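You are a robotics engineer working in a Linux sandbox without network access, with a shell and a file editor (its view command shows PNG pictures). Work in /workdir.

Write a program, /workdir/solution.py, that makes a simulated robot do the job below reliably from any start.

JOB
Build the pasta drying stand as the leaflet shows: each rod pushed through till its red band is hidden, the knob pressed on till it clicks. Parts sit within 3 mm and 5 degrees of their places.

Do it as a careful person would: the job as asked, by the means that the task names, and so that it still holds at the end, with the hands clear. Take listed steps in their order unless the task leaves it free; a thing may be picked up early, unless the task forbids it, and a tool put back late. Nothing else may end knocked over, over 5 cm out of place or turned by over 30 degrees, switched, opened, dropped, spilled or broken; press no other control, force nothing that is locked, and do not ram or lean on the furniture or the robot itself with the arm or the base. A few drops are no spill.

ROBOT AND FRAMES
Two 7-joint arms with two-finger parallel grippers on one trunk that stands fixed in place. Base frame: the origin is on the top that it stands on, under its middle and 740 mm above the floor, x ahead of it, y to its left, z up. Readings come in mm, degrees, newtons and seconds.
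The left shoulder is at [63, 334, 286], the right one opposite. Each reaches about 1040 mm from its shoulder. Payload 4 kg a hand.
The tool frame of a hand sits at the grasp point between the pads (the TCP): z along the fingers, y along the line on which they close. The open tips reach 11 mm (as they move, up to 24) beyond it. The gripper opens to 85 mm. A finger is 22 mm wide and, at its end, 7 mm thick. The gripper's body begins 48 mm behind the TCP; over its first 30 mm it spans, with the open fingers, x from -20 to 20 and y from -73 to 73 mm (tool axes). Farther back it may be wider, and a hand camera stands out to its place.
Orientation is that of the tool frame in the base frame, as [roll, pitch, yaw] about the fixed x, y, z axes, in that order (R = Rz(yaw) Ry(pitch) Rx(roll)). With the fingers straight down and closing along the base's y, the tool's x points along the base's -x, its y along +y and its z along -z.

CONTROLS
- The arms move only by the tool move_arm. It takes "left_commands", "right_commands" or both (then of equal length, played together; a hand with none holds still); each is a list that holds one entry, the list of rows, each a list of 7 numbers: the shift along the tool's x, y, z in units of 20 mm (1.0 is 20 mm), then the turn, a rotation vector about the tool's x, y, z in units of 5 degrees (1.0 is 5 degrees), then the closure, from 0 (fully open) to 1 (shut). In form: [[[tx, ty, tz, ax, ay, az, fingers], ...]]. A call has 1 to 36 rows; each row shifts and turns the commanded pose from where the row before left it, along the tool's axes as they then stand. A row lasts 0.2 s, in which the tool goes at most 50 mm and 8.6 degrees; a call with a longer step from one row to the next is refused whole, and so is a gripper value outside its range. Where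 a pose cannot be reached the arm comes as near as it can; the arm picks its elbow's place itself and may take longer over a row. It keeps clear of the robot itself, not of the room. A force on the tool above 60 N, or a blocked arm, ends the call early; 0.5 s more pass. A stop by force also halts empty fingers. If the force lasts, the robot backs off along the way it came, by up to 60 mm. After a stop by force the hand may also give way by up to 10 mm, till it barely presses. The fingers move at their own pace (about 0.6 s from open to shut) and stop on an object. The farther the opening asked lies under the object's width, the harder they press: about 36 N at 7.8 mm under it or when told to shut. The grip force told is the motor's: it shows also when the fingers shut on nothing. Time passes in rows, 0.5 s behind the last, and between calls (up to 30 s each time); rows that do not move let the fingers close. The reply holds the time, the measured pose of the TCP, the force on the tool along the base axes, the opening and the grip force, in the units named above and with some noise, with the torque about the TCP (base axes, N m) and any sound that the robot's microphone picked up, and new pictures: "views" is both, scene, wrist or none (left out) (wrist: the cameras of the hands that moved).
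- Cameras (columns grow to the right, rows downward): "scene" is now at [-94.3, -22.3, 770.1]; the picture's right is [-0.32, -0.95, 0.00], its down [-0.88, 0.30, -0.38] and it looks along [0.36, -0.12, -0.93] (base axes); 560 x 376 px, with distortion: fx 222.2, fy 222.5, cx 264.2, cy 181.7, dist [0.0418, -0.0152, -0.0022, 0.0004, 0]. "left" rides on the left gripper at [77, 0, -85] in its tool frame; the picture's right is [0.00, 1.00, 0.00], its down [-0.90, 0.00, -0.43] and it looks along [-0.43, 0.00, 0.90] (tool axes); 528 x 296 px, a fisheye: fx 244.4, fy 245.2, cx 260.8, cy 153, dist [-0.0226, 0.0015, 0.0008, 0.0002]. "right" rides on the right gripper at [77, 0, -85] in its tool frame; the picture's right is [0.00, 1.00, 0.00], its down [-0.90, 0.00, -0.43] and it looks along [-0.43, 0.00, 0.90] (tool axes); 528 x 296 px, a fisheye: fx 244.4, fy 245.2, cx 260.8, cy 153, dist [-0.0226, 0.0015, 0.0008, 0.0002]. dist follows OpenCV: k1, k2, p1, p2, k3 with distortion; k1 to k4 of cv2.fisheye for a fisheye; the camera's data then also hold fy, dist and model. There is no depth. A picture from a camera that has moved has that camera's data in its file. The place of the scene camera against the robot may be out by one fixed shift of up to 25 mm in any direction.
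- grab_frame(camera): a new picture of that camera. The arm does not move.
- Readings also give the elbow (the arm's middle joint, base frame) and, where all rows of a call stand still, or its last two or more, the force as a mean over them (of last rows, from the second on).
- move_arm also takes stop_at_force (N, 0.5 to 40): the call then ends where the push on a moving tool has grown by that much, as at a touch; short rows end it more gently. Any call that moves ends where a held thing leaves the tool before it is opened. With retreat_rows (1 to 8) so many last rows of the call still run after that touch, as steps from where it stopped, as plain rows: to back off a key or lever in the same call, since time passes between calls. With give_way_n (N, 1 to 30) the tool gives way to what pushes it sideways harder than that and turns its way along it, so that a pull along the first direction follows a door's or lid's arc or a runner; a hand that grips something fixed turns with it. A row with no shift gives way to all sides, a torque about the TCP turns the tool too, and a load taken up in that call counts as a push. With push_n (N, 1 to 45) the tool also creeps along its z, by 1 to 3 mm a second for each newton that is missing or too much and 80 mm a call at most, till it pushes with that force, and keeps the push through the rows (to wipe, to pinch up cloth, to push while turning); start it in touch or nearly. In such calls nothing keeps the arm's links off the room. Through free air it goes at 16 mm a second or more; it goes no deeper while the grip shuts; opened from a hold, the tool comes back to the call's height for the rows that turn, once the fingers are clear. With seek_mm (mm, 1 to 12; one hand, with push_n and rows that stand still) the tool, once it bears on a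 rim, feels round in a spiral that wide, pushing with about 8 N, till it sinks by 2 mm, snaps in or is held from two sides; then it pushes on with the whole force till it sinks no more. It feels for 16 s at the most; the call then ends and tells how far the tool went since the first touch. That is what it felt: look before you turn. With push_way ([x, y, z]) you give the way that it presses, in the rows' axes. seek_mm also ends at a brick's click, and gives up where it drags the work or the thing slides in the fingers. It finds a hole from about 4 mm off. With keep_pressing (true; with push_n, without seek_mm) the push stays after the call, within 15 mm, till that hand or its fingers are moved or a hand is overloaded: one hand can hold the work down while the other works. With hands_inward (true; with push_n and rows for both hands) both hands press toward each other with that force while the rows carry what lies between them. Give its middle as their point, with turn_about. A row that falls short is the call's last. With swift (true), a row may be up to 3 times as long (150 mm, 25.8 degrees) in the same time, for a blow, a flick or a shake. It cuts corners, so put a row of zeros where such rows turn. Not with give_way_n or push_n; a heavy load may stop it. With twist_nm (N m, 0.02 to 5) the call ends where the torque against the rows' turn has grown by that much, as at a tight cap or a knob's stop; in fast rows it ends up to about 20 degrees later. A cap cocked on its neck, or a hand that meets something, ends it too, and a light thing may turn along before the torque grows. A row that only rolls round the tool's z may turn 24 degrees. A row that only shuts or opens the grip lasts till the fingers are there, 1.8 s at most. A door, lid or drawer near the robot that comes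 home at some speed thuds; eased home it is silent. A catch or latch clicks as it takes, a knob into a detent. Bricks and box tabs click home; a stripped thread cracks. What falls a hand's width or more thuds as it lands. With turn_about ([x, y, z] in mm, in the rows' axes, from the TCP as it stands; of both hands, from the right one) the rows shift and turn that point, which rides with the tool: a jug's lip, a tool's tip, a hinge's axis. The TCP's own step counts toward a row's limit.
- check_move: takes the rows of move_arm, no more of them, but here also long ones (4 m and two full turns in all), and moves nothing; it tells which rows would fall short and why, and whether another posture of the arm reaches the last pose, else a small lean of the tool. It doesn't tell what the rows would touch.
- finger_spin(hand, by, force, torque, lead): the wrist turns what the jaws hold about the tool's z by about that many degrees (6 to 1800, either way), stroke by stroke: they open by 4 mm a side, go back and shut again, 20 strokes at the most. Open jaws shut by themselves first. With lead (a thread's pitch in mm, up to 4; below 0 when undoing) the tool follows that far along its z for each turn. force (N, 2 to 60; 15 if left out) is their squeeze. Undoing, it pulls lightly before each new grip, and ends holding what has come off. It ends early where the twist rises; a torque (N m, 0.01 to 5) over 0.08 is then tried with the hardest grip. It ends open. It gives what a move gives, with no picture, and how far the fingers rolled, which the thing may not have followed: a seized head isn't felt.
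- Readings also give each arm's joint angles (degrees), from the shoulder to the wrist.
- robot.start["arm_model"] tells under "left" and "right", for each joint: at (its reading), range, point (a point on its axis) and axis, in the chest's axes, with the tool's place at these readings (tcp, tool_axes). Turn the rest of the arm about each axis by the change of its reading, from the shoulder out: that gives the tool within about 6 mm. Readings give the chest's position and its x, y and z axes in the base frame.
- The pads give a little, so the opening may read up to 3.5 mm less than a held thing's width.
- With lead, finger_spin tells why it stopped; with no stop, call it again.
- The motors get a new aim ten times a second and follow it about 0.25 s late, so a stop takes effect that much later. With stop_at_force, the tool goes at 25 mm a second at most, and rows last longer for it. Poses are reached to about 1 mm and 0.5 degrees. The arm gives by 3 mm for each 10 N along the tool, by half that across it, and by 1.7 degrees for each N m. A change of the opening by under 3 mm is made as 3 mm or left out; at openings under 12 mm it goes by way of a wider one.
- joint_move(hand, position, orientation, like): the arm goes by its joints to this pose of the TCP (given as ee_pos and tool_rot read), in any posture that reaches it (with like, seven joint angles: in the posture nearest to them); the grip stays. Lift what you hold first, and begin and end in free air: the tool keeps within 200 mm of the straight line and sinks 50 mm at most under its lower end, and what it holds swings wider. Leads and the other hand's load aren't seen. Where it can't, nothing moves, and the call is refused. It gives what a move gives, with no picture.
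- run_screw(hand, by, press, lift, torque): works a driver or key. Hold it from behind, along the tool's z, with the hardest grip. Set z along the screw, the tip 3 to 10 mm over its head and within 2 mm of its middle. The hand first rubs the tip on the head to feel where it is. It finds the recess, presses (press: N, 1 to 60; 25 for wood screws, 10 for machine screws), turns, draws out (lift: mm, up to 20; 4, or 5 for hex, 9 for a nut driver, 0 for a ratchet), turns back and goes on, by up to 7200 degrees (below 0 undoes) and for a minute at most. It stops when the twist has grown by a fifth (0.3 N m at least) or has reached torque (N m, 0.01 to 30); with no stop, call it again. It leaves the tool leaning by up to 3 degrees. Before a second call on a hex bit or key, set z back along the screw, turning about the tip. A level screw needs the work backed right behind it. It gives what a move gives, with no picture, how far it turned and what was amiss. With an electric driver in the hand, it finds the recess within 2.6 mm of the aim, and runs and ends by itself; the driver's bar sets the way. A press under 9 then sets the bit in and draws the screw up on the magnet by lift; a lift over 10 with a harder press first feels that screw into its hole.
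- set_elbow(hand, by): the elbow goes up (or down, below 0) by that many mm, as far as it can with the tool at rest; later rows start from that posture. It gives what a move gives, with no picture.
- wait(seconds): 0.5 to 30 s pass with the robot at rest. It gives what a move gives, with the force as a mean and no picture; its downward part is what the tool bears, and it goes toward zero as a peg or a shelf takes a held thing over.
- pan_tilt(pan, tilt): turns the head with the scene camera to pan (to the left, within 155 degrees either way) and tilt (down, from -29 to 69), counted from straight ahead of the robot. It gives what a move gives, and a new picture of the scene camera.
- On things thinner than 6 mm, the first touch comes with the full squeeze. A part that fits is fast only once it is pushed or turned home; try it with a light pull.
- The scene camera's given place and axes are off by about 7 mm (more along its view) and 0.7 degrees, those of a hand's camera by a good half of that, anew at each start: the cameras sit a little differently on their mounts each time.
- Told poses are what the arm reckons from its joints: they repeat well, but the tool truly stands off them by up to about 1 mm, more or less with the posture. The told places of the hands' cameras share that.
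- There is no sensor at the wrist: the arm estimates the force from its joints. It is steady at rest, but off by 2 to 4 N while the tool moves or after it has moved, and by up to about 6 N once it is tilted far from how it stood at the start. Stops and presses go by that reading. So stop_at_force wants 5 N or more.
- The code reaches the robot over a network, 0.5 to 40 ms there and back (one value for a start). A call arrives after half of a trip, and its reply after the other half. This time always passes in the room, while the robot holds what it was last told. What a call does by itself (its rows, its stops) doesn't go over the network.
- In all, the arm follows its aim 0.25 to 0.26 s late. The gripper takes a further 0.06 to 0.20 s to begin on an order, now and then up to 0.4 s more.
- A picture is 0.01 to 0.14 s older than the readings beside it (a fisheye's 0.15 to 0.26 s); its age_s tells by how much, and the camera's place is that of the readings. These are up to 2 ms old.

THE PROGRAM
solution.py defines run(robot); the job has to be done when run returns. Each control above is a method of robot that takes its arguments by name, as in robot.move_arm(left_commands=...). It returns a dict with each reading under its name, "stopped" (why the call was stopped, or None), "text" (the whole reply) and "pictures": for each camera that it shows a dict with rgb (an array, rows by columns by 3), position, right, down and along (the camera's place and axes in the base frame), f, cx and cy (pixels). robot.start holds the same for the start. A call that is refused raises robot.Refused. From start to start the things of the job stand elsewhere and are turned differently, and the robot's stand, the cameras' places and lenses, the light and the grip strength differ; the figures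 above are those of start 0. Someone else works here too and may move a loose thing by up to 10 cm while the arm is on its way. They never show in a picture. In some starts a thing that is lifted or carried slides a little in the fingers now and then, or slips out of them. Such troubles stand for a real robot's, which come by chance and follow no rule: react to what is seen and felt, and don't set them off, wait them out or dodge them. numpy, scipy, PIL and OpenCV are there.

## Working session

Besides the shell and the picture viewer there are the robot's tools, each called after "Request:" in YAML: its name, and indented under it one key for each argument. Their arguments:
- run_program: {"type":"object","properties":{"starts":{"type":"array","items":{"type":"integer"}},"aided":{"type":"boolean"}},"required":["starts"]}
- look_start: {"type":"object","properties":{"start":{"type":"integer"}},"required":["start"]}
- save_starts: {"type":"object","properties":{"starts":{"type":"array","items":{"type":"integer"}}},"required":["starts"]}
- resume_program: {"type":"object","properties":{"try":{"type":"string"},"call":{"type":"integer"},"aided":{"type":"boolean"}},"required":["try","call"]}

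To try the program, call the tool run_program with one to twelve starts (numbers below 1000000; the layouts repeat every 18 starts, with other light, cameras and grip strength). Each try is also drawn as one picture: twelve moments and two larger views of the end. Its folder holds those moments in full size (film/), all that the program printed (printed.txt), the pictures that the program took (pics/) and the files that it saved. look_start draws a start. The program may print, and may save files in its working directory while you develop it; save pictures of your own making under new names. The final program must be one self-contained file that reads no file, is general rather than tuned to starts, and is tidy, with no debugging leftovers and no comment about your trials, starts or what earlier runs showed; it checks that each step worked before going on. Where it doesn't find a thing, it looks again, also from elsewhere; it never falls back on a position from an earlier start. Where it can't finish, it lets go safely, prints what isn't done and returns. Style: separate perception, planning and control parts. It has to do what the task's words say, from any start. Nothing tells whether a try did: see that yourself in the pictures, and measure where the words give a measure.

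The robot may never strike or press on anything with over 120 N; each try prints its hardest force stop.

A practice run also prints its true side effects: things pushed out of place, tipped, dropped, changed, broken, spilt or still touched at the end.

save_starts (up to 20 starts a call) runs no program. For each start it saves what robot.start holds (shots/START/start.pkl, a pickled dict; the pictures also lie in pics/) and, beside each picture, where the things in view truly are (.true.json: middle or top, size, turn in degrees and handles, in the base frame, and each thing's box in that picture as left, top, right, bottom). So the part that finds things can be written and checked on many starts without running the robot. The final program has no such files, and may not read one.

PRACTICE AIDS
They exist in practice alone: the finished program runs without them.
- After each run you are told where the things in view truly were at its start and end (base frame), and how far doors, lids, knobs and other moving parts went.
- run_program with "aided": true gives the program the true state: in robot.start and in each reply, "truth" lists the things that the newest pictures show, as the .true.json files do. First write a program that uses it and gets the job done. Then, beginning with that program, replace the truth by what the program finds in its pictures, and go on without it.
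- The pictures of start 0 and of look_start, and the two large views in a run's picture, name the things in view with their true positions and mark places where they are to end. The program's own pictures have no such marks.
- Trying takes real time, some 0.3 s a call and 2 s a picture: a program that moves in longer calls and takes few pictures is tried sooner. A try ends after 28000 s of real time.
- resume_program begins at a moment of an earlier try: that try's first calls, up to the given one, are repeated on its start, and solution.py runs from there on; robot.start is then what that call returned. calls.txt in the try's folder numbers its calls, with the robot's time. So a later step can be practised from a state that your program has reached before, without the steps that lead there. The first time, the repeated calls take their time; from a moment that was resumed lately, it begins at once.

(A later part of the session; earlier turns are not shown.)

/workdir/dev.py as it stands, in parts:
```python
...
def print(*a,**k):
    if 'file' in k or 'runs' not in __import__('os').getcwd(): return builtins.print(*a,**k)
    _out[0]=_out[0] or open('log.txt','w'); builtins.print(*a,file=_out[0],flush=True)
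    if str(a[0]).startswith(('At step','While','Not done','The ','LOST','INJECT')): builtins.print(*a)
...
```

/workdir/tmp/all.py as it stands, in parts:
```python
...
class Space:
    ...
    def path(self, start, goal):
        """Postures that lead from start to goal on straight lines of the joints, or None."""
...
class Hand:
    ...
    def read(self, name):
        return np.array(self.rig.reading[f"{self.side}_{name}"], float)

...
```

View /workdir/tmp/m.png

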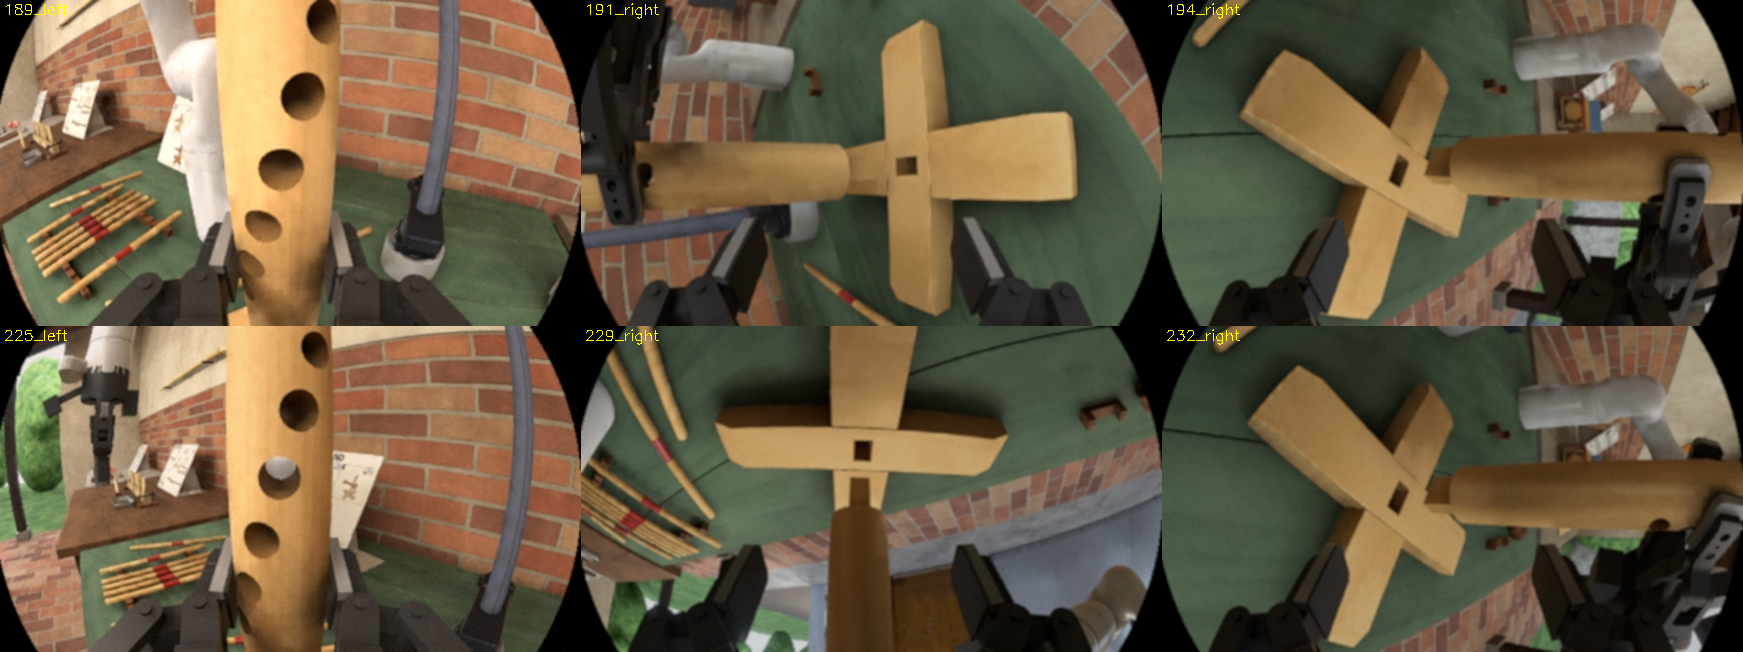

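```bash
cd /workdir && python3 - <<'E'
import glob,re
rows=[]
for f in sorted(glob.glob('runs/0[2-9]*_start*/log.txt')):
    t=open(f).read().split('\n'); k=0
    for l in t:
        if l.startswith(' line') and l.count("'")==6:
            s=l.split("'")[1].split()
            if len(s)==3:
                a,b=map(int,s[1].split('/')); rows.append((a/(b+3),f.split('/')[1],s, l[:90]))
rows.sort()
print(len(rows))
for r in rows[:22]: print(round(r[0],2),r[1],r[2],r[3])
E
grep -n "" runs/051_start196/log.txt | sed -n 1,110p | cut -c1-200
```

```text
86
0.21 051_start190 ['132/193', '12/53', '55/66']  line [-0.28  0.15 -0.23 -0.02  0.04 -0.15] [ 2.56  3.34 64.91 -0.28 -0.38  0.36] ['132/19
0.41 026_start113 ['155/181', '26/60', '34/36']  line [-0.7  -0.11  0.34  0.04 -0.01 -0.32] [-1.94  0.2  66.15 -0.44 -0.26  0.17] ['155/18
0.42 039_start171 ['220/255', '39/90', '47/50']  line [ 0.24 -0.21  0.43 -0.04 -0.09 -0.04] [ 0.33  0.03 33.55 -0.   -0.22  0.15] ['220/25
0.43 026_start108 ['172/230', '40/90', '50/58']  line [-0.1   0.11  0.21 -0.05 -0.03  0.  ] [-0.45  0.29 32.73  0.12  0.07  0.19] ['172/23
0.43 037_start151 ['201/266', '40/90', '47/51']  line [ 0.55 -0.18  0.54 -0.04 -0.1  -0.  ] [-0.15  0.52 33.7  -0.14 -0.18  0.13] ['201/26
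0.44 032_start134 ['184/246', '41/90', '71/87']  line [ 0.13 -0.55  0.07 -0.04 -0.12 -0.01] [-0.88 -0.31 32.79 -0.29  0.01 -0.14] ['184/24
0.44 037_start152 ['193/249', '41/90', '90/102']  line [ 0.07 -0.23  0.11 -0.07 -0.04  0.11] [-0.45  0.03 33.57  0.02  0.1  -0.19] ['193/24
0.44 026_start110 ['135/164', '28/60', '54/58']  line [-0.87 -2.87 -0.08 -0.01  0.08  0.17] [-3.19 -1.4  65.18 -0.14  0.07  0.6 ] ['135/16
0.44 032_start134 ['124/165', '28/60', '39/49']  line [-0.08 -2.09 -0.2  -0.07  0.12  0.09] [-0.6  -0.08 64.28 -0.16  0.02  0.46] ['124/16
0.45 026_start110 ['189/242', '42/90', '87/97']  line [ 0.19 -0.59  0.08 -0.07 -0.08  0.07] [-1.16 -1.01 33.66 -0.21  0.13 -0.03] ['189/24
0.45 032_start129 ['181/227', '42/90', '49/55']  line [-0.13 -0.15  0.01 -0.05  0.1  -0.02] [ 0.32 -0.59 33.31  0.03 -0.05 -0.17] ['181/22
0.46 037_start151 ['133/177', '29/60', '33/36']  line [ 0.07 -0.3   0.75  0.02 -0.13 -0.13] [ 1.76  1.24 66.51 -0.03 -0.21  0.22] ['133/17
0.46 039_start171 ['144/172', '29/60', '34/36']  line [ 0.09 -0.82  1.02  0.08  0.13 -0.21] [-0.42  1.5  67.2  -0.39 -0.32  0.35] ['144/17
0.46 026_start113 ['237/269', '43/90', '56/58']  line [ 0.34 -0.2   0.12 -0.1   0.04 -0.02] [-0.38  0.3  33.74  0.01 -0.01 -0.18] ['237/26
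0.46 037_start148 ['203/252', '43/90', '45/46']  line [ 0.38 -0.08  0.28 -0.   -0.06 -0.03] [ 0.5   0.28 32.97 -0.03 -0.24  0.15] ['203/25
0.46 038_start153 ['219/264', '43/90', '53/54']  line [ 0.61 -0.67  0.42 -0.08 -0.04 -0.04] [-0.6  -0.6  33.41 -0.28  0.09  0.09] ['219/26
0.47 038_start156 ['213/259', '44/90', '52/56']  line [ 0.22  0.    0.23 -0.08 -0.05 -0.  ] [-0.19 -0.08 32.81 -0.23  0.13 -0.31] ['213/25
0.48 026_start108 ['135/171', '30/60', '50/58']  line [ 0.95  0.61  1.3   0.01  0.07 -0.01] [ 0.07  0.8  64.13 -0.18 -0.18 -0.27] ['135/17
0.48 032_start143 ['158/190', '30/60', '50/56']  line [-0.75 -0.44  0.41  0.07 -0.06 -0.2 ] [-1.87  1.68 66.47 -0.2  -0.34  0.01] ['158/19
0.48 037_start152 ['135/173', '30/60', '59/64']  line [-0.75 -1.26  0.46  0.   -0.22 -0.06] [-0.36 -1.73 66.32 -0.24 -0.39  0.45] ['135/17
0.48 032_start143 ['222/272', '45/90', '52/60']  line [-0.04 -0.12  0.09 -0.05  0.03  0.03] [-0.45 -0.38 32.8   0.03  0.07 -0.01] ['222/27
0.48 037_start149 ['223/261', '45/90', '55/58']  line [ 0.52 -0.51  0.43  0.02 -0.01 -0.05] [ 0.13  0.06 34.44 -0.05 -0.16 -0.11] ['223/26
1:found [('lower', 156, -181, 15, 0.85), ('upper', 235, 32, 15, 0.78), ('post', 217, 164, 27, 0.88), ('rod', 226, -453, 17, 0.97), ('rod', 225, -510, 14, 0.97), ('rod', 245, -248, 7, 0.96), ('rod', 22
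2:site [279. -99.   0.]
3:aside rod [240. 102.   6.]
4:take rod left [ 245. -248.    7.] 1.51 36 24.1
5:check rod [-2.05  1.44 -0.5 ] 44/56 7/7 9/10
6:  lengthwise rod 0.0 53.78 53.78
7: hold [ 0.35  0.97 -0.25 -0.22  0.42 -0.12] 35/40 9/10 11.9
8:  lengthwise rod -3.0 51.54 51.54
9: hold [ 1.77  0.78  0.17 -0.17  0.64  0.05] 31/33 10/10 11.5
10:check rod [-0.47 -0.72 -0.65] 54/54 7/7 10/10
11:aside knob [ 360. -354.   17.]
12:take knob right [312. -95.  17.] 0.99 60 74.7
13:check knob [ 1.85 -2.95  0.03] 37/42
14:  swing right [ 41.  24.  36. 137.  10.  20.  91.] None
15:check knob [-9.66 -6.11 -0.21] 35/40
16:take lower foot bar left [ 156. -181.   15.] 0.0 74 108.1
17:check lower foot bar [-0.34  1.93 -0.  ] 76/88 28/28
18:  lengthwise lower foot bar 0.0 113.23 113.23
19: hold [-0.41  0.49  1.26  0.11  0.1  -0.17] 50/59 14/28 50.0
20:  stop left stopped in row 9 (left hand): the held thing left the tool; the commanded pose is now the measured one 91.28 66.94 [ 0.   0.7 -0.9] 39.2 130.2
21:At step 1: the left arm was stopped on its way (stopped in row 9 (left hand): the held thing left the tool; the commanded pose is now the measured one).
22:== TROUBLE 1 at 130.2
23:LOST lower foot bar [351.5 -61.5 148.9]
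24:  swing right [  4.  26.  46.  89.  -8.  85. -55.] None
25:  swing right [  -9.   22.   33.   84.    9.  100. -135.] None
26:  swing right [  -9.   22.   33.   84.    9.  100. -136.] None
27:found [('lower', 283, -119, 15, 0.89), ('upper', 235, 32, 15, 0.76), ('post', 217, 164, 27, 0.88), ('rod', 225, -510, 15, 0.97), ('rod', 225, -482, 18, 0.97), ('rod', 226, -453, 17, 0.96), ('rod', 
28:take lower foot bar left [ 283. -119.   15.] 0.0 74 161.3
29:  swing left [ 40.  36. -25.  95.  18.  52.  50.] None
30:  swing left [ 44.  38. -24.  94.  19.  52.  53.] None
31:check lower foot bar [ 0.79  0.77 -0.  ] 76/89 28/28
32:  lengthwise lower foot bar 0.0 105.39 105.39
33: hold [-0.58  0.76  1.4   0.2  -0.13 -0.48] 53/57 13/28 50.0
34:  lengthwise lower foot bar -3.0 119.82 119.82
35: hold [ 1.71  0.5   0.3   0.09  0.09 -0.11] 56/57 13/28 50.0
36:check lower foot bar [-1.18  0.9  -0.  ] 74/88 28/28
37:== step 1 done at 193.2 cpu 45
38:take upper foot bar right [235.  32.  15.] 0.0 60 193.2
39:check upper foot bar [ 0.92 -1.21 -0.  ] 74/90 27/28
40:INJECT upper foot bar 30
41:  lengthwise upper foot bar 27.0 96.9 -32.85
42: hold [-29.6    0.25   0.43   0.26   0.08   0.02] 39/60 28/28 49.7
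43:At step 2: the upper foot bar does not lie in the fingers as it should.
44:== TROUBLE 2 at 218.8
45:found [('lower', 277, -99, 15, 0.88), ('upper', 235, 33, 15, 0.81), ('post', 217, 163, 27, 0.89), ('rod', 238, 101, 7, 0.97), ('rod', 226, -453, 17, 0.97), ('rod', 226, -568, 17, 0.96), ('rod', 225
46:== step 1 done at 257.1 cpu 58
47:take upper foot bar right [235.  33.  15.] 0.0 60 257.1
48:check upper foot bar [ 1.14 -1.52 -0.  ] 74/90 26/28
49:  lengthwise upper foot bar 3.0 110.72 110.72
50: hold [ 0.27  0.16  0.1   0.36  0.1  -0.18] 42/60 28/28 50.0
51: upper [-1.99 -1.85 62.03  0.21  3.8  -0.02] 35/78 19/28 78/117 0/28
52: upper [ 0.37  1.05 24.27  0.29 -0.07  0.19] 38/78 28/28 85/117 7/28
53: upper [-0.22  1.21  0.22  0.29 -0.05 -0.04] 42/77 28/28 87/117 0/28
54:== step 2 done at 289.8 cpu 59
55:take post left [217. 163.  27.] 3.0 62 289.8
56:check post [ 1.3   0.51 -0.3 ] 90/101 20/30 52/52
57:INJECT post -35
58:  lengthwise post 33.0 51.4 -41.57
59: hold [34.1   1.3   0.12 -0.57  0.19 -0.04] 49/56 14/14 37.1
60:At step 3: the post does not lie in the fingers as it should.
61:== TROUBLE 3 at 305.3
62:  swing left [-56.  -4. -53. 117. -14.  67.  40.] None
63:  swing left [-56.  -8. -66. 117. -11.  61.  -5.] None
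64:  swing right [  32.   10.    0.  105.   10.   83. -123.] None
65:feet [-0.29  1.09 -0.   -0.01 -0.01  0.04] 0.86
66:found [('post', 218, 164, 27, 0.88), ('rod', 225, -482, 18, 0.97), ('rod', 225, -453, 17, 0.97), ('rod', 226, -568, 17, 0.96), ('rod', 225, -597, 14, 0.96), ('rod', 226, -511, 18, 0.96), ('rod', 22
67:take post left [218. 164.  27.] 11.28 62 344.3
68:  swing left [ 24.  24. -36. 117.  19.  61.  73.] None
69:  swing left [ 42.  31. -29. 118.  26.  61.  92.] None
70:check post [1.41 0.92 0.09] 97/109 13/30 70/70
71:  lengthwise post -18.0 87.25 27.94
72: hold [-19.28   0.11  -0.06 -18.22   0.02   0.1 ] 47/55 56/56 37.1
73:At step 3: the post does not lie in the fingers as it should.
74:== TROUBLE 4 at 367.1
75:feet [ 0.6  -0.33 -0.01 -0.   -0.    0.02] 0.89
76:found [('post', 218, 164, 26, 0.88), ('rod', 225, -510, 15, 0.97), ('rod', 225, -482, 17, 0.96), ('rod', 238, 101, 7, 0.96), ('rod', 226, -453, 17, 0.96), ('rod', 226, -568, 17, 0.96), ('rod', 226,
77:take post left [218. 164.  26.] 6.6 62 401.7
78:check post [ 0.67  0.54 -0.34] 103/108 0/1 70/70
79:  lengthwise post 0.0 112.93 112.93
80: hold [-0.33  1.43  0.39 -0.6   0.02 -0.13] 45/53 64/70 37.1
81:  refused left [ 19.  57.  -8. 104. -68. 101. 159.] 80.0
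82:  swing left [ -6.  35. -47. 114. -20.  78. 138.] None
83:  swing left [ 11.  50. -21. 107. -52.  93. 152.] None
84:  refused left [ 25.  62.   0. 102. -79. 106. 163.] 32.0
85:  swing left [ 17.  55. -13. 105. -63.  98. 156.] None
86:  swing left [ 21.  59.  -6. 103. -73. 103. 160.] None
87:  swing left [ 25.  62.   0. 102. -79. 106. 163.] None
88:  lengthwise post 0.0 194.97 194.97
89: hold [ 0.36  0.66  0.15  0.18 -0.11 -0.26] 42/54 60/70 37.1
90:  stop right None 343.58 63.76 [ 0.6 -1.3 -1.7] 85.0 440.9
91:At step 3: the right arm was stopped on its way (it fell short).
92:== TROUBLE 5 at 440.9
93:  stop left stopped in row 11 (left hand): the force on the tool changed by as much as was asked; the commanded pose now lies on the row's line, as far along as the tool got 2.54 0.15 [ 0.4 -1.6 -1
94:  stop left stopped in row 1 (left hand): the force on the tool changed by as much as was asked; the commanded pose now lies on the row's line, as far along as the tool got 3.09 0.29 [ 0.3  0.2 -2.
95:  swing right [ -0.  24.  39.  89.  -5.  85. -61.] None
96:  swing right [  -9.   22.   33.   84.    9.  100. -136.] None
97:feet [ 0.1   0.21 -0.01  0.   -0.   -0.04] 0.89
98:found [('post', 218, 160, 27, 0.88), ('rod', 225, -510, 14, 0.97), ('rod', 225, -453, 17, 0.96), ('rod', 226, -597, 18, 0.96), ('rod', 225, -482, 18, 0.95), ('rod', 226, -568, 17, 0.95), ('rod', 22
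99:take post left [218. 160.  27.] 3.0 62 490.8
100:check post [ 1.31 -0.06 -0.05] 87/101 20/30 38/38
101:  lengthwise post 0.0 99.86 99.86
102: hold [-0.1   1.23  0.35 -0.5   0.03 -0.43] 46/53 28/28 37.4
103:  refused left [ 20.  32. -13. 126.  65. -43.  32.] 80.0
104:  swing left [ 18.  25. -25. 133.  40.  -0.  80.] None
105:  swing left [ 19.  29. -18. 129.  51. -27.  55.] None
106:  swing left [ 20.  33. -10. 125.  69. -54.  23.] None
107:  swing left [ 21.  38.  -4. 120.  87. -81.  -9.] None
108:  swing left [ 22.  39.  -0. 119.  93. -91. -21.] None
109:  lengthwise post 0.0 116.49 116.49
110: hold [ 0.27  0.57 -0.01  0.03 -0.09 -0.15] 47/53 28/28 37.4
```

```bash
cd /workdir && cat src/g_hand.py; python3 - <<'E'
import glob,os
run='051_start196'
calls=[l.split() for l in open(f'runs/{run}/calls.txt')]
g=[c for c in calls if c[-1]=='grab_frame']
pics=[os.path.basename(f)[:-4] for f in sorted(glob.glob(f'runs/{run}/pics/*.png')) if not os.path.basename(f).startswith('000')]
for c,p in zip(g,pics):
    if 340<float(c[1])<450: print(c,p)
E
awk '$1>425 && $1<450' runs/051_start196/joints.txt | cut -c1-260; awk '$2>425 && $2<450' runs/051_start196/calls.txt
```

```text
# =============================================================================
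# Control: one arm
# =============================================================================

class Hand:
    """One arm with its gripper and camera."""

    def __init__(self, rig, side):
        self.rig, self.side = rig, side
        self.chain = Chain(rig.reading, side)
        self.aim = self.pose                # the pose that the arm was last told
        self.closure = 0.0
        self.camera = Camera(side)
        self.part = None                    # the part that it carries
        self.origin = None                  # the tool pose at which it took that part
        self.steadying = False              # whether it holds the stand

    def read(self, name):
        return np.array(self.rig.reading[f"{self.side}_{name}"], float)

    @property
    def pose(self):
        axes = Rotation.from_euler("xyz", self.read("tool_rot"), degrees=True).as_matrix()
        return pose(self.read("ee_pos"), axes)

    @property
    def joints(self):
        return self.read("joint angles")

    @property
    def opening(self):
        return float(self.read("gripper_width"))

    @property
    def force(self):
        return self.read("ft_force")

    @property
    def busy(self):
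        return bool(self.part or self.steadying)

    def holds(self, part):
        return -5.0 < self.opening - part.width < 2.5

    def picture(self):
        picture = self.rig.robot.grab_frame(camera=self.side)["pictures"][self.side]
        screens = [spheres_along(MAST)]
        screens += [hand.spheres(-95 if hand is self else -np.inf) for hand in self.rig.hands]
        tools = {hand.side: hand.pose for hand in self.rig.hands}
        return View(picture, self.camera, tools, np.vstack(screens))

    def column(self):
        """Spheres that cover the arm's fixed base."""
        return spheres_along([[*self.chain.shoulder[:2], 30, *self.chain.shoulder, 54]], 0.6)

    def spheres(self, behind=-np.inf):
        """Spheres that cover the whole arm, with the hand as far back along the tool as given."""
        return np.vstack([arm_spheres(self.chain, self.joints, self.opening, behind), self.column()])

    def play(self, poses, rest=0, **options):
        """Goes through the poses, one a row.  Returns why it stopped early, or None."""
        poses = [*poses, *[poses[-1] if len(poses) else self.aim] * rest]
        start = self.aim
        for first in range(0, len(poses), 36):
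            batch = [self.aim, *poses[first:first + 36]]
            steps = [inverse(a) @ b for a, b in itertools.pairwise(batch)]
            rows = [[*(step[:3, 3] / 20).tolist(), *(rotation_vector(step[:3, :3]) / 5).tolist(),
                     self.closure] for step in steps]
            reply = self.rig.call("move_arm", **{f"{self.side}_commands": [rows]}, **options)
            self.aim = batch[-1]
            far, turn = separation(self.aim, self.pose)
            if reply["stopped"] or far > 14 or turn > 6:
                debug("  stop", self.side, reply["stopped"], far, turn, self.force, self.opening, reply["time"])
                self.aim = self.pose
                return reply["stopped"] or "it fell short"
        if separation(start, self.aim)[0] > 30 and np.linalg.norm(self.force) < 5:
            self.aim = between(self.aim, self.pose, 0.25)
        return None

    def slide(self, *targets, speed=150.0, rest=0, **options):
        """Straight moves of the tool; speed is in mm a second."""
        poses, here = [], self.aim
        for target in targets:
            far, turn = separation(here, target)
            count = 1 + int(max(far / (0.2 * speed), turn / min(8.0, 0.08 * speed)))
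            poses += [between(here, target, (i + 1) / count) for i in range(count)]
            here = target
        return self.play(poses, rest, **options)

    def feel_to(self, target, force, speed=25.0, rest=0):
        """Slides to the target unless something is in the way.  Returns whether it got there.

        The force is only estimated, so a touch counts when it is felt twice.
        """
        for _ in range(2):
            stopped = self.slide(target, speed=speed, rest=rest, stop_at_force=force)
            if not stopped or "blocked" in stopped:
                return not stopped
        return separation(self.pose, target)[0] < 1.5

    def settle_at(self, target, way):
        """Slides to the target, and makes up for what the arm falls short along this direction."""
        aim = target
        for _ in range(4):
            self.slide(aim, speed=25, rest=2)
            error = (self.pose[:3, 3] - target[:3, 3]) @ way
            debug("  settle", error)
            if abs(error) < 0.45:
                return
            aim = shifted(aim, -0.8 * np.clip(error, -2, 2) * way)

    def set_opening(self, opening, rest=3):
        """Without rows of rest, the fingers move along with the next move."""
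        self.closure = float(np.clip(1 - opening / OPEN, 0, 1))
        self.play([], rest)

    def squeeze(self, part):
        self.set_opening(part.width - 11 if part.width > 20 else 0, 4)

    def squeeze_gently(self, part):
        """Meets the part in small steps, so that it gets no jolt."""
        for spare in (6, 3, 0, -3, -6, -12):
            self.set_opening(part.width + spare, 1)

    def swing(self, target, q):
        """Goes by the joints to the target and the posture q, in shorter stages where refused."""
        stride = 80.0
        for _ in range(30):
            share = min(1.0, stride / (np.abs(q - self.joints).max() + 1e-6))
            stage = self.joints + share * (q - self.joints)
            tool = target if share == 1 else self.chain.forward(stage)[0]
            try:
                stopped = self.rig.call("joint_move", hand=self.side, like=stage.tolist(),
                                        position=tool[:3, 3].tolist(),
                                        orientation=roll_pitch_yaw(tool[:3, :3]))["stopped"]
            except Trouble:
                debug("  refused", self.side, stage.round(), stride)
                stride = min(stride, np.abs(q - self.joints).max()) / 2.5
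                if stride < 4:
                    break
                continue
            debug("  swing", self.side, stage.round(), stopped)
            self.aim = self.pose if stopped else tool
            if stopped or share == 1:
                return stopped
        return "it found no way"

    def travel(self, space, route, targets, rest=0):
        """Follows a route of postures to the first target, ready to slide through the others.

        A leg is made as rows of tool moves where these bring the arm to about the planned
        posture, and else by the joints.
        """
        poses, here, stopped = [], self.joints, None
        ends = [*self.chain.forward(route)[0][1:-1], targets[0]]
        for station, end in zip(route[1:], ends):
            leg = self.rows_along(here, station, poses[-1] if poses else self.aim, end)
            arrival = space.track(here, leg, agility=0.2)
            if arrival is not None and joint_distance(arrival, station) < 55:
                poses, here = poses + leg, arrival
            else:
                stopped = stopped or self.play(poses) or self.swing(end, station)
                poses, here = [], self.joints
        stopped = stopped or self.play(poses, rest)
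        if not stopped and (self.chain.room(self.joints) < 4 or not space.can_follow(self.joints, targets[1:])):
            stopped = self.swing(targets[0], route[-1]) or self.play([], rest)
        if stopped:
            raise Trouble(f"the {self.side} arm was stopped on its way ({stopped})")

    def rows_along(self, q0, q1, begin, end):
        """Tool poses, a row apart, along a straight line of the joints; eased at both ends."""
        share = np.linspace(0, 1, 41)
        tools = self.chain.forward(q0 + share[:, None] * (q1 - q0))[0]
        costs = [max(far / 44, turn / 7.6) for far, turn in map(separation, tools, tools[1:])]
        progress = np.r_[0, np.cumsum(costs)]
        count = int(np.ceil(progress[-1])) + 1
        sizes = np.ones(count)
        sizes[[0, -1]] = 0.5
        marks = np.interp(np.cumsum(sizes) / sizes.sum() * progress[-1], progress, share)
        marks[-1] = 1.0
        first, last = inverse(tools[0]) @ begin, inverse(tools[-1]) @ end
        tools = self.chain.forward(q0 + marks[:, None] * (q1 - q0))[0]
        return [tool @ between(first, last, mark) for tool, mark in zip(tools, marks)]


class Rig:
    """The robot: its two hands, its latest readings and what it has heard."""

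    def __init__(self, robot):
        self.robot, self.reading = robot, robot.start
        self.clicks = 0
        self.hands = self.left, self.right = Hand(self, "left"), Hand(self, "right")

    def call(self, control, **arguments):
        try:
            self.reading = getattr(self.robot, control)(**arguments)
        except self.robot.Refused as refusal:
            raise Trouble(f"the robot refused a move ({refusal})") from refusal
        self.clicks += any(line.startswith("heard") and ("snap" in line or "click" in line)
                           for line in self.reading["text"].splitlines())
        debug_reply(self.reading)
        return self.reading

    def other(self, hand):
        return self.right if hand is self.left else self.left

['160', '340.4', 's', 'grab_frame'] 192_right
['162', '344.3', 's', 'grab_frame'] 194_right
['166', '358.8', 's', 'grab_frame'] 199_left
['172', '367.1', 's', 'grab_frame'] 205_left
['181', '380.7', 's', 'grab_frame'] 215_left
['183', '384.2', 's', 'grab_frame'] 217_left
['185', '388.1', 's', 'grab_frame'] 219_left
['187', '394.2', 's', 'grab_frame'] 221_right
['189', '398.0', 's', 'grab_frame'] 223_right
['191', '401.8', 's', 'grab_frame'] 226_right
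['193', '413.4', 's', 'grab_frame'] 228_left
['199', '422.1', 's', 'grab_frame'] 235_left
['207', '433.1', 's', 'grab_frame'] 245_left
426.4 [152.4, 99.2, 247.9] [-5.8, 34.9, -46.0, 113.7, -20.3, 77.7, 138.5] [329.8, -430.0, 269.4] [36.9, -7.3, 53.8, 118.1, 5.4, 62.3, 14.4] 37.1 85.0 
428.7 [192.5, -11.7, 292.1] [10.9, 49.7, -21.2, 107.0, -52.1, 93.0, 151.6] [329.8, -430.1, 269.4] [36.9, -7.3, 53.8, 118.1, 5.4, 62.3, 14.4] 37.1 85.0 
429.9 [225.9, -49.1, 283.5] [14.8, 55.0, -15.4, 104.7, -61.9, 96.5, 155.2] [329.8, -430.1, 269.4] [36.9, -7.3, 53.8, 118.1, 5.5, 62.3, 14.4] 37.1 85.0 
431.1 [261.3, -80.8, 264.5] [19.5, 59.5, -8.3, 102.5, -71.4, 100.6, 159.3] [329.8, -430.1, 269.4] [36.9, -7.3, 53.8, 118.1, 5.5, 62.3, 14.4] 37.1 85.0 
432.1 [281.1, -96.4, 249.6] [23.1, 61.8, -2.9, 101.4, -77.5, 103.8, 162.6] [329.8, -430.1, 269.4] [36.9, -7.3, 53.8, 118.1, 5.5, 62.3, 14.4] 37.1 85.0 
433.1 [281.1, -96.3, 249.3] [23.1, 61.8, -3.0, 101.4, -77.4, 103.8, 162.6] [329.8, -430.0, 269.4] [36.9, -7.3, 53.8, 118.1, 5.4, 62.3, 14.4] 37.1 85.0 
440.9 [281.1, -96.3, 249.3] [23.1, 61.9, -3.0, 101.4, -77.4, 103.8, 162.6] [378.6, 78.5, 421.7] [65.1, -0.1, 2.3, 103.5, 31.7, 37.1, 33.5] 37.1 85.0 
442.0 [281.1, -96.3, 249.3] [23.1, 61.9, -3.0, 101.4, -77.4, 103.8, 162.6] [378.5, 78.6, 421.5] [65.1, -0.1, 2.3, 103.5, 31.7, 37.1, 33.5] 37.1 85.0 
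443.4 [281.1, -96.0, 289.7] [17.6, 57.3, -11.1, 102.7, -75.6, 98.6, 157.4] [378.5, 78.6, 421.6] [65.1, -0.1, 2.3, 103.5, 31.7, 37.1, 33.5] 37.1 85.0 
449.1 [280.9, -96.2, 289.4] [17.7, 57.3, -11.1, 102.7, -75.6, 98.6, 157.4] [467.9, -493.8, 239.9] [9.4, 25.4, 46.2, 94.0, -19.4, 69.1, 18.8] 37.1 85.0 
201 426.4 s joint_move
202 428.7 s joint_move
203 429.9 s joint_move
204 431.1 s joint_move
205 432.1 s joint_move
206 433.1 s move_arm
207 433.1 s grab_frame
208 440.9 s move_arm
209 442.0 s move_arm
210 443.4 s move_arm
211 449.1 s move_arm
```

```bash
cd /workdir && P=runs/051_start196/pics && python3 mont.py tmp/m.png 2 1.5 $P/199_left.png $P/205_left.png $P/228_left.png $P/235_left.png; cat src/e_space.py; cat src/d_kin.py
```

```text
# =============================================================================
# Planning: clearances and paths
# =============================================================================

CAMERA = frame([77, 0, -85], [-0.43, 0, 0.903], Y)     # in the tool frame
OPEN = 85.0
MAST = [(-10, 0, 0, -10, 0, 40, 60), (-70, 0, 105, 45, 0, 105, 36),
        (-10, 0, 60, -160, 0, 700, 30), (-160, 0, 750, -120, 0, 760, 95)]


def finger_reach(opening):
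    """How far the finger tips stand beyond the TCP."""
    return float(np.interp(opening, [0, 25, 38, 51, 70, 85], [24.3, 23.8, 22.6, 20.8, 16.4, 11]))


def hand_spheres(opening):
    """Rows of x, y, z, radius in the tool frame that cover a hand."""
    half, tip = opening / 2, finger_reach(opening)
    finger = [(x, half + 3.5, tip - back, 4) for x in (-7, 0, 7) for back in (4, 12)]
    finger += [(x, half + 7.5, tip - 18, 5.5) for x in (-4, 4)]
    finger += [(x, half + 8, tip - 26, 8) for x in (-4, 4)]
    finger += [(0, half + 12, tip - 44, 13), (0, 30 + 0.55 * half, -56, 19)]
    spheres = finger + [(x, -y, z, r) for x, y, z, r in finger]
    spheres += [(0, 0, -70, 24), (0, 22, -88, 30), (0, -22, -88, 30), (0, 0, -115, 42)]
    spheres += [(0, 0, z, 47) for z in (-160, -205, -255, -305)]
    spheres += [(84, y, -100, 22) for y in (-10, 10)] + [(55, 0, -120, 24)]
    return np.array(spheres, float)


def spheres_along(capsules, spacing=1.0):
    """Rows of x, y, z, radius that fill these capsules."""
    rows = []
    for capsule in np.asarray(capsules, float).reshape(-1, 7):
        start, end, radius = capsule[:3], capsule[3:6], capsule[6]
        count = 1 + int(np.ceil(np.linalg.norm(end - start) / (spacing * radius + 8)))
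        rows += [(*point, radius) for point in np.linspace(start, end, count)]
    return np.array(rows).reshape(-1, 4)


def limb_spheres(chain, postures):
    """Tool poses, and spheres that cover upper arm and forearm, for a stack of postures."""
    tools, points, _ = chain.forward(postures)
    shoulder, elbow, wrist = points[:, 1, None], points[:, 3, None], points[:, 5, None]
    share = np.linspace(0.2, 1, 6)[None, :, None]
    centres = np.concatenate([shoulder + share * (elbow - shoulder),
                              elbow + share * (wrist - elbow)], axis=1)
    return tools, centres, np.repeat([56.0, 48.0], 6)


def arm_spheres(chain, q, opening, behind=-np.inf):
    """Spheres that cover an arm, and its hand as far back along the tool as given."""
    hand = hand_spheres(opening)
    hand = hand[hand[:, 2] > behind]
    tools, centres, radii = limb_spheres(chain, q[None])
    return np.vstack([np.column_stack([apply(tools[0], hand[:, :3]), hand[:, 3]]),
                      np.column_stack([centres[0], radii])])


def sphere_gap(some, others):
    return (np.linalg.norm(some[:, None, :3] - others[:, :3], axis=-1) - some[:, 3:] - others[:, 3]).min()


class Space:
    """What one arm has to keep clear of."""

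    def __init__(self, chain, capsules, ground, opening, load=()):
        self.chain = chain
        self.capsules = np.array([*MAST, *capsules], float)
        self.column = np.array([[*chain.shoulder[:2], 0, *chain.shoulder, 56]])
        self.ground = ground
        self.carried = np.vstack([hand_spheres(opening), spheres_along(load)])

    def gaps(self, centres, radii, capsules):
        apart = segment_distances(centres, capsules[:, :3], capsules[:, 3:6]) - capsules[:, 6]
        return apart.min(-1) - radii

    def room_gaps(self, centres, radii):
        return np.minimum(self.gaps(centres, radii, self.capsules), self.ground.gaps(centres, radii))

    def carried_at(self, tools):
        tools = np.reshape(tools, (-1, 4, 4))
        return self.carried[:, :3] @ tools[:, :3, :3].transpose(0, 2, 1) + tools[:, None, :3, 3]

    def hand_gap(self, tools, table=True):
        """Clearance of the hand and its load at each tool pose."""
        centres, radii = self.carried_at(tools), self.carried[:, 3]
        gaps = np.minimum(self.room_gaps(centres, radii), self.gaps(centres, radii, self.column))
        height = centres[..., 2] - radii
        return np.minimum(gaps, height if table else np.where(radii > 10, height, np.inf)).min(1)

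    def limb_gap(self, postures):
        _, centres, radii = limb_spheres(self.chain, np.reshape(postures, (-1, 7)))
        return np.minimum(self.room_gaps(centres, radii), centres[..., 2] - radii).min(1)

    def gap(self, postures):
        postures = np.reshape(postures, (-1, 7))
        return np.minimum(self.hand_gap(self.chain.forward(postures)[0]), self.limb_gap(postures))

    def track(self, q, targets, agility=0.12):
        """The posture after straight moves through the targets, or None if the arm can't follow."""
        postures, here = [q], self.chain.forward(q)[0]
        for target in targets:
            far, turn = separation(here, target)
            steps = 1 + int(max(far / 40, turn / 10))
            for step in range(1, steps + 1):
                q = self.chain.follow(q, between(here, target, step / steps))
                if q is None or self.chain.room(q) < 1.5 or self.chain.agility(q) < agility:
                    return None
                postures.append(q)
            here = target
        return q if self.limb_gap(postures).min() > 8 else None

    def can_follow(self, q, targets):
        return self.track(q, targets) is not None

    def posture_for(self, targets, near):
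        """A posture at the first target, like the given one, that can go on through the others."""
        ranked = enumerate(itertools.islice(self.chain.postures(targets[0]), 7))
        ranked = sorted(ranked, key=lambda item: 10 * item[0] + joint_distance(item[1], near))
        return next((q for _, q in ranked if self.can_follow(q, targets[1:])), None)

    def path(self, start, goal):
        """Postures that lead from start to goal on straight lines of the joints, or None."""
        end_gaps = self.gap([start, goal])
        end_tools = self.chain.forward([start, goal])[0]

        def advance(a, b, margin):
            """How far the arm gets from a toward b: b itself if the way is free."""
            line = np.linspace(a, b, 2 + int(np.abs(a - b).max() / 2.5))
            tools = self.chain.forward(line)[0]
            needed = np.full(len(line), margin)
            for tool, gap in zip(end_tools, end_gaps):
                away = np.linalg.norm(tools[:, :3, 3] - tool[:3, 3], axis=1)
                needed = np.minimum(needed, gap - 4 + 0.15 * away)
            free = self.gap(line) > needed
            return b if free.all() else line[max(free.argmin() - 2, 0)]

        for margin, tries in ((30.0, 60), (14.0, 240)) if end_gaps[1] > 4 else ():
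            route = join_trees(start, goal, itertools.islice(self.stations(start, goal), tries),
                               functools.partial(advance, margin=margin))
            if route:
                return route
        return None

    def stations(self, start, goal):
        """Yields postures that a path may lead through: the likely ones first, then random ones."""
        yield goal
        for rise, outward, back in ((0, 0, 110), (110, 0, 0), (230, 0, 0), (60, 120, 0), (220, 120, 0)):
            for q in (start, goal):
                tool = self.chain.forward(q)[0]
                way = unit((tool[:3, 3] - self.chain.shoulder) * [1, 1, 0])
                q = self.chain.follow(q, shifted(tool, rise * Z + outward * way - back * tool[:3, 2]))
                if q is not None and self.chain.room(q) > 3:
                    yield q
        chance = np.random.default_rng(0)
        while True:
            q = start + chance.random() * (goal - start) + chance.normal(0, [22, 18, 12, 28, 22, 22, 45])
            x, y, z = self.chain.forward(q)[0][:3, 3]
            if self.chain.room(q) > 3 and q[1] > -15 and 40 < x < 680 and abs(y) < 830 and 90 < z < 640:
                yield q


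def joint_distance(a, b):
    return np.linalg.norm((a - b) * [1, 1, 0.7, 1, 0.5, 0.7, 0.5], axis=-1)


def join_trees(start, goal, stations, advance):
    """Grows a tree of routes from either end, toward one station after the other, till they meet."""
    trees = [[start]], [[goal]]
    for station in stations:
        branches = []
        for tree in trees:
            branch = min(tree, key=lambda branch: joint_distance(branch[-1], station))
            station = advance(branch[-1], aim := station)
            branches.append([*branch, station])
            tree.append(branches[-1])
        if station is aim:
            first, second = branches if branches[0][0] is start else branches[::-1]
            return straightened([*first, *second[-2::-1]], advance)
        trees = trees[::-1]
    return None


def straightened(route, advance):
    """The route without the stations that can be left out."""
    if len(route) < 3:
        return route
    onward = next((i for i in range(len(route) - 1, 1, -1) if advance(route[0], route[i]) is route[i]), 1)
    return [route[0], *straightened(route[onward:], advance)]


def camera_pose(eye, target, side):
    """The tool pose whose camera looks from eye at target; side points to the picture's top."""
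    along = unit(np.subtract(target, eye))
    return frame(eye, along, np.cross(along, side)) @ inverse(CAMERA)


# =============================================================================
# Planning: kinematics
# =============================================================================

class Chain:
    """Forward and inverse kinematics of one arm."""

    def __init__(self, start, side):
        model = start["arm_model"][side]
        chest = pose(start["chest position"], np.array(start["chest axes"]).T)
        self.limits = np.array(model["range"], float)
        self.points = apply(chest, model["point"])
        self.axes = unit(np.array(model["axis"]) @ chest[:3, :3].T)
        self.tool = chest @ pose(model["tcp"], np.array(model["tool_axes"]).T)
        upright = self.forward(-np.array(model["at"], float))
        self.tool, self.points, self.axes = upright
        self.tool = frame(self.tool[:3, 3], self.tool[:3, 2], self.tool[:3, 0])
        self.shoulder = np.array([*self.points[0, :2], self.points[1, 2]])
        heights = [*self.points[[1, 3, 5], 2], self.tool[2, 3]]
        self.upper_arm, self.forearm, self.hand = np.diff(heights)
        self.signs = np.sign(self.axes[:, 1] + self.axes[:, 2])

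    def forward(self, q):
        """Tool pose, joint points and joint axes; q may be a stack of postures."""
        q = np.asarray(q, float)
        stack = np.radians(q.reshape(-1, 7))
        turns = Rotation.from_rotvec((stack[..., None] * self.axes).reshape(-1, 3))
        turns = turns.as_matrix().reshape(-1, 7, 3, 3)
        links = np.tile(np.eye(4), (len(stack), 7, 1, 1))
        links[..., :3, :3] = turns
        links[..., :3, 3] = self.points - np.einsum("njab,jb->nja", turns, self.points)
        for j in range(1, 7):
            links[:, j] = links[:, j - 1] @ links[:, j]
        points = np.einsum("njab,jb->nja", links[..., :3, :3], self.points) + links[..., :3, 3]
        axes = np.einsum("njab,jb->nja", links[..., :3, :3], self.axes)
        result = links[:, 6] @ self.tool, points, axes
        return tuple(r[0] for r in result) if q.ndim == 1 else result

    def jacobian(self, q):
        """The tool pose, and the tool's shift (in units of 300 mm) and turn by each joint."""
        tool, points, axes = self.forward(q)
        return tool, np.vstack([np.cross(axes, tool[:3, 3] - points).T / 300, axes.T])

    def follow(self, q, target):
        """The posture near q that reaches the target, or None."""
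        q = np.array(q, float)
        for _ in range(25):
            tool, J = self.jacobian(q)
            error = np.r_[(target[:3, 3] - tool[:3, 3]) / 300,
                          np.radians(rotation_vector(target[:3, :3] @ tool[:3, :3].T))]
            if np.linalg.norm(error) < 5e-4:
                return q
            step = np.degrees(J.T @ np.linalg.solve(J @ J.T + 2e-4 * np.eye(6), error))
            q += step * min(1.0, 15 / np.abs(step).max())
        return None

    def room(self, q):
        """How far the nearest joint is from its end."""
        return float(np.minimum(q - self.limits[:, 0], self.limits[:, 1] - q).min())

    def agility(self, q):
        """How readily the tool moves in its worst direction; near 0, joints would whirl round."""
        return np.linalg.svd(self.jacobian(q)[1], compute_uv=False)[-1]

    def postures(self, target):
        """Elbow-up postures that reach the target, the most relaxed first."""
        line = target[:3, 3] - self.hand * target[:3, 2] - self.shoulder
        reach, a, b = np.linalg.norm(line), self.upper_arm, self.forearm
        if not 245 < reach < a + b - 12:
            return
        line = line / reach
        up = unit(Z - line * line[2])
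        lift = np.arccos((a * a + reach * reach - b * b) / (2 * a * reach))
        guesses = []
        for swivel in (0, 15, -15, 30, -30, 45, -45):
            upper = np.cos(lift) * line + np.sin(lift) * rotation(line * swivel) @ up
            fore = unit(line * reach - upper * a)
            hinge = unit(np.cross(upper, fore))
            elbow = np.column_stack([np.cross(hinge, upper), hinge, upper])
            wrist = np.column_stack([np.cross(hinge, fore), hinge, fore])
            bend = np.degrees(np.arccos(upper @ fore))
            rest = wrist.T @ target[:3, :3] @ self.tool[:3, :3].T
            for flips in itertools.product((1, -1), repeat=2):
                q = self.signs * np.r_[zyz(elbow, flips[0]), bend, zyz(rest, flips[1])]
                if self.room(q) > 0 and max(abs(q[2]), abs(q[4])) < 125:
                    cost = (abs(swivel) + 0.25 * (abs(q[2]) + abs(q[4]))
                            + 2 * max(0, 25 - self.room(q)))
                    guesses.append((cost, q))
        for _, guess in sorted(guesses, key=lambda g: g[0]):
            q = self.follow(guess, target)
            if q is not None and self.room(q) > 3:
                yield q


def zyz(matrix, flip):
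    """Euler angles about z, y, z; flip is the sign of the middle one."""
    return np.degrees([np.arctan2(flip * matrix[1, 2], flip * matrix[0, 2]),
                       flip * np.arccos(np.clip(matrix[2, 2], -1, 1)),
                       np.arctan2(flip * matrix[2, 1], -flip * matrix[2, 0])])
```

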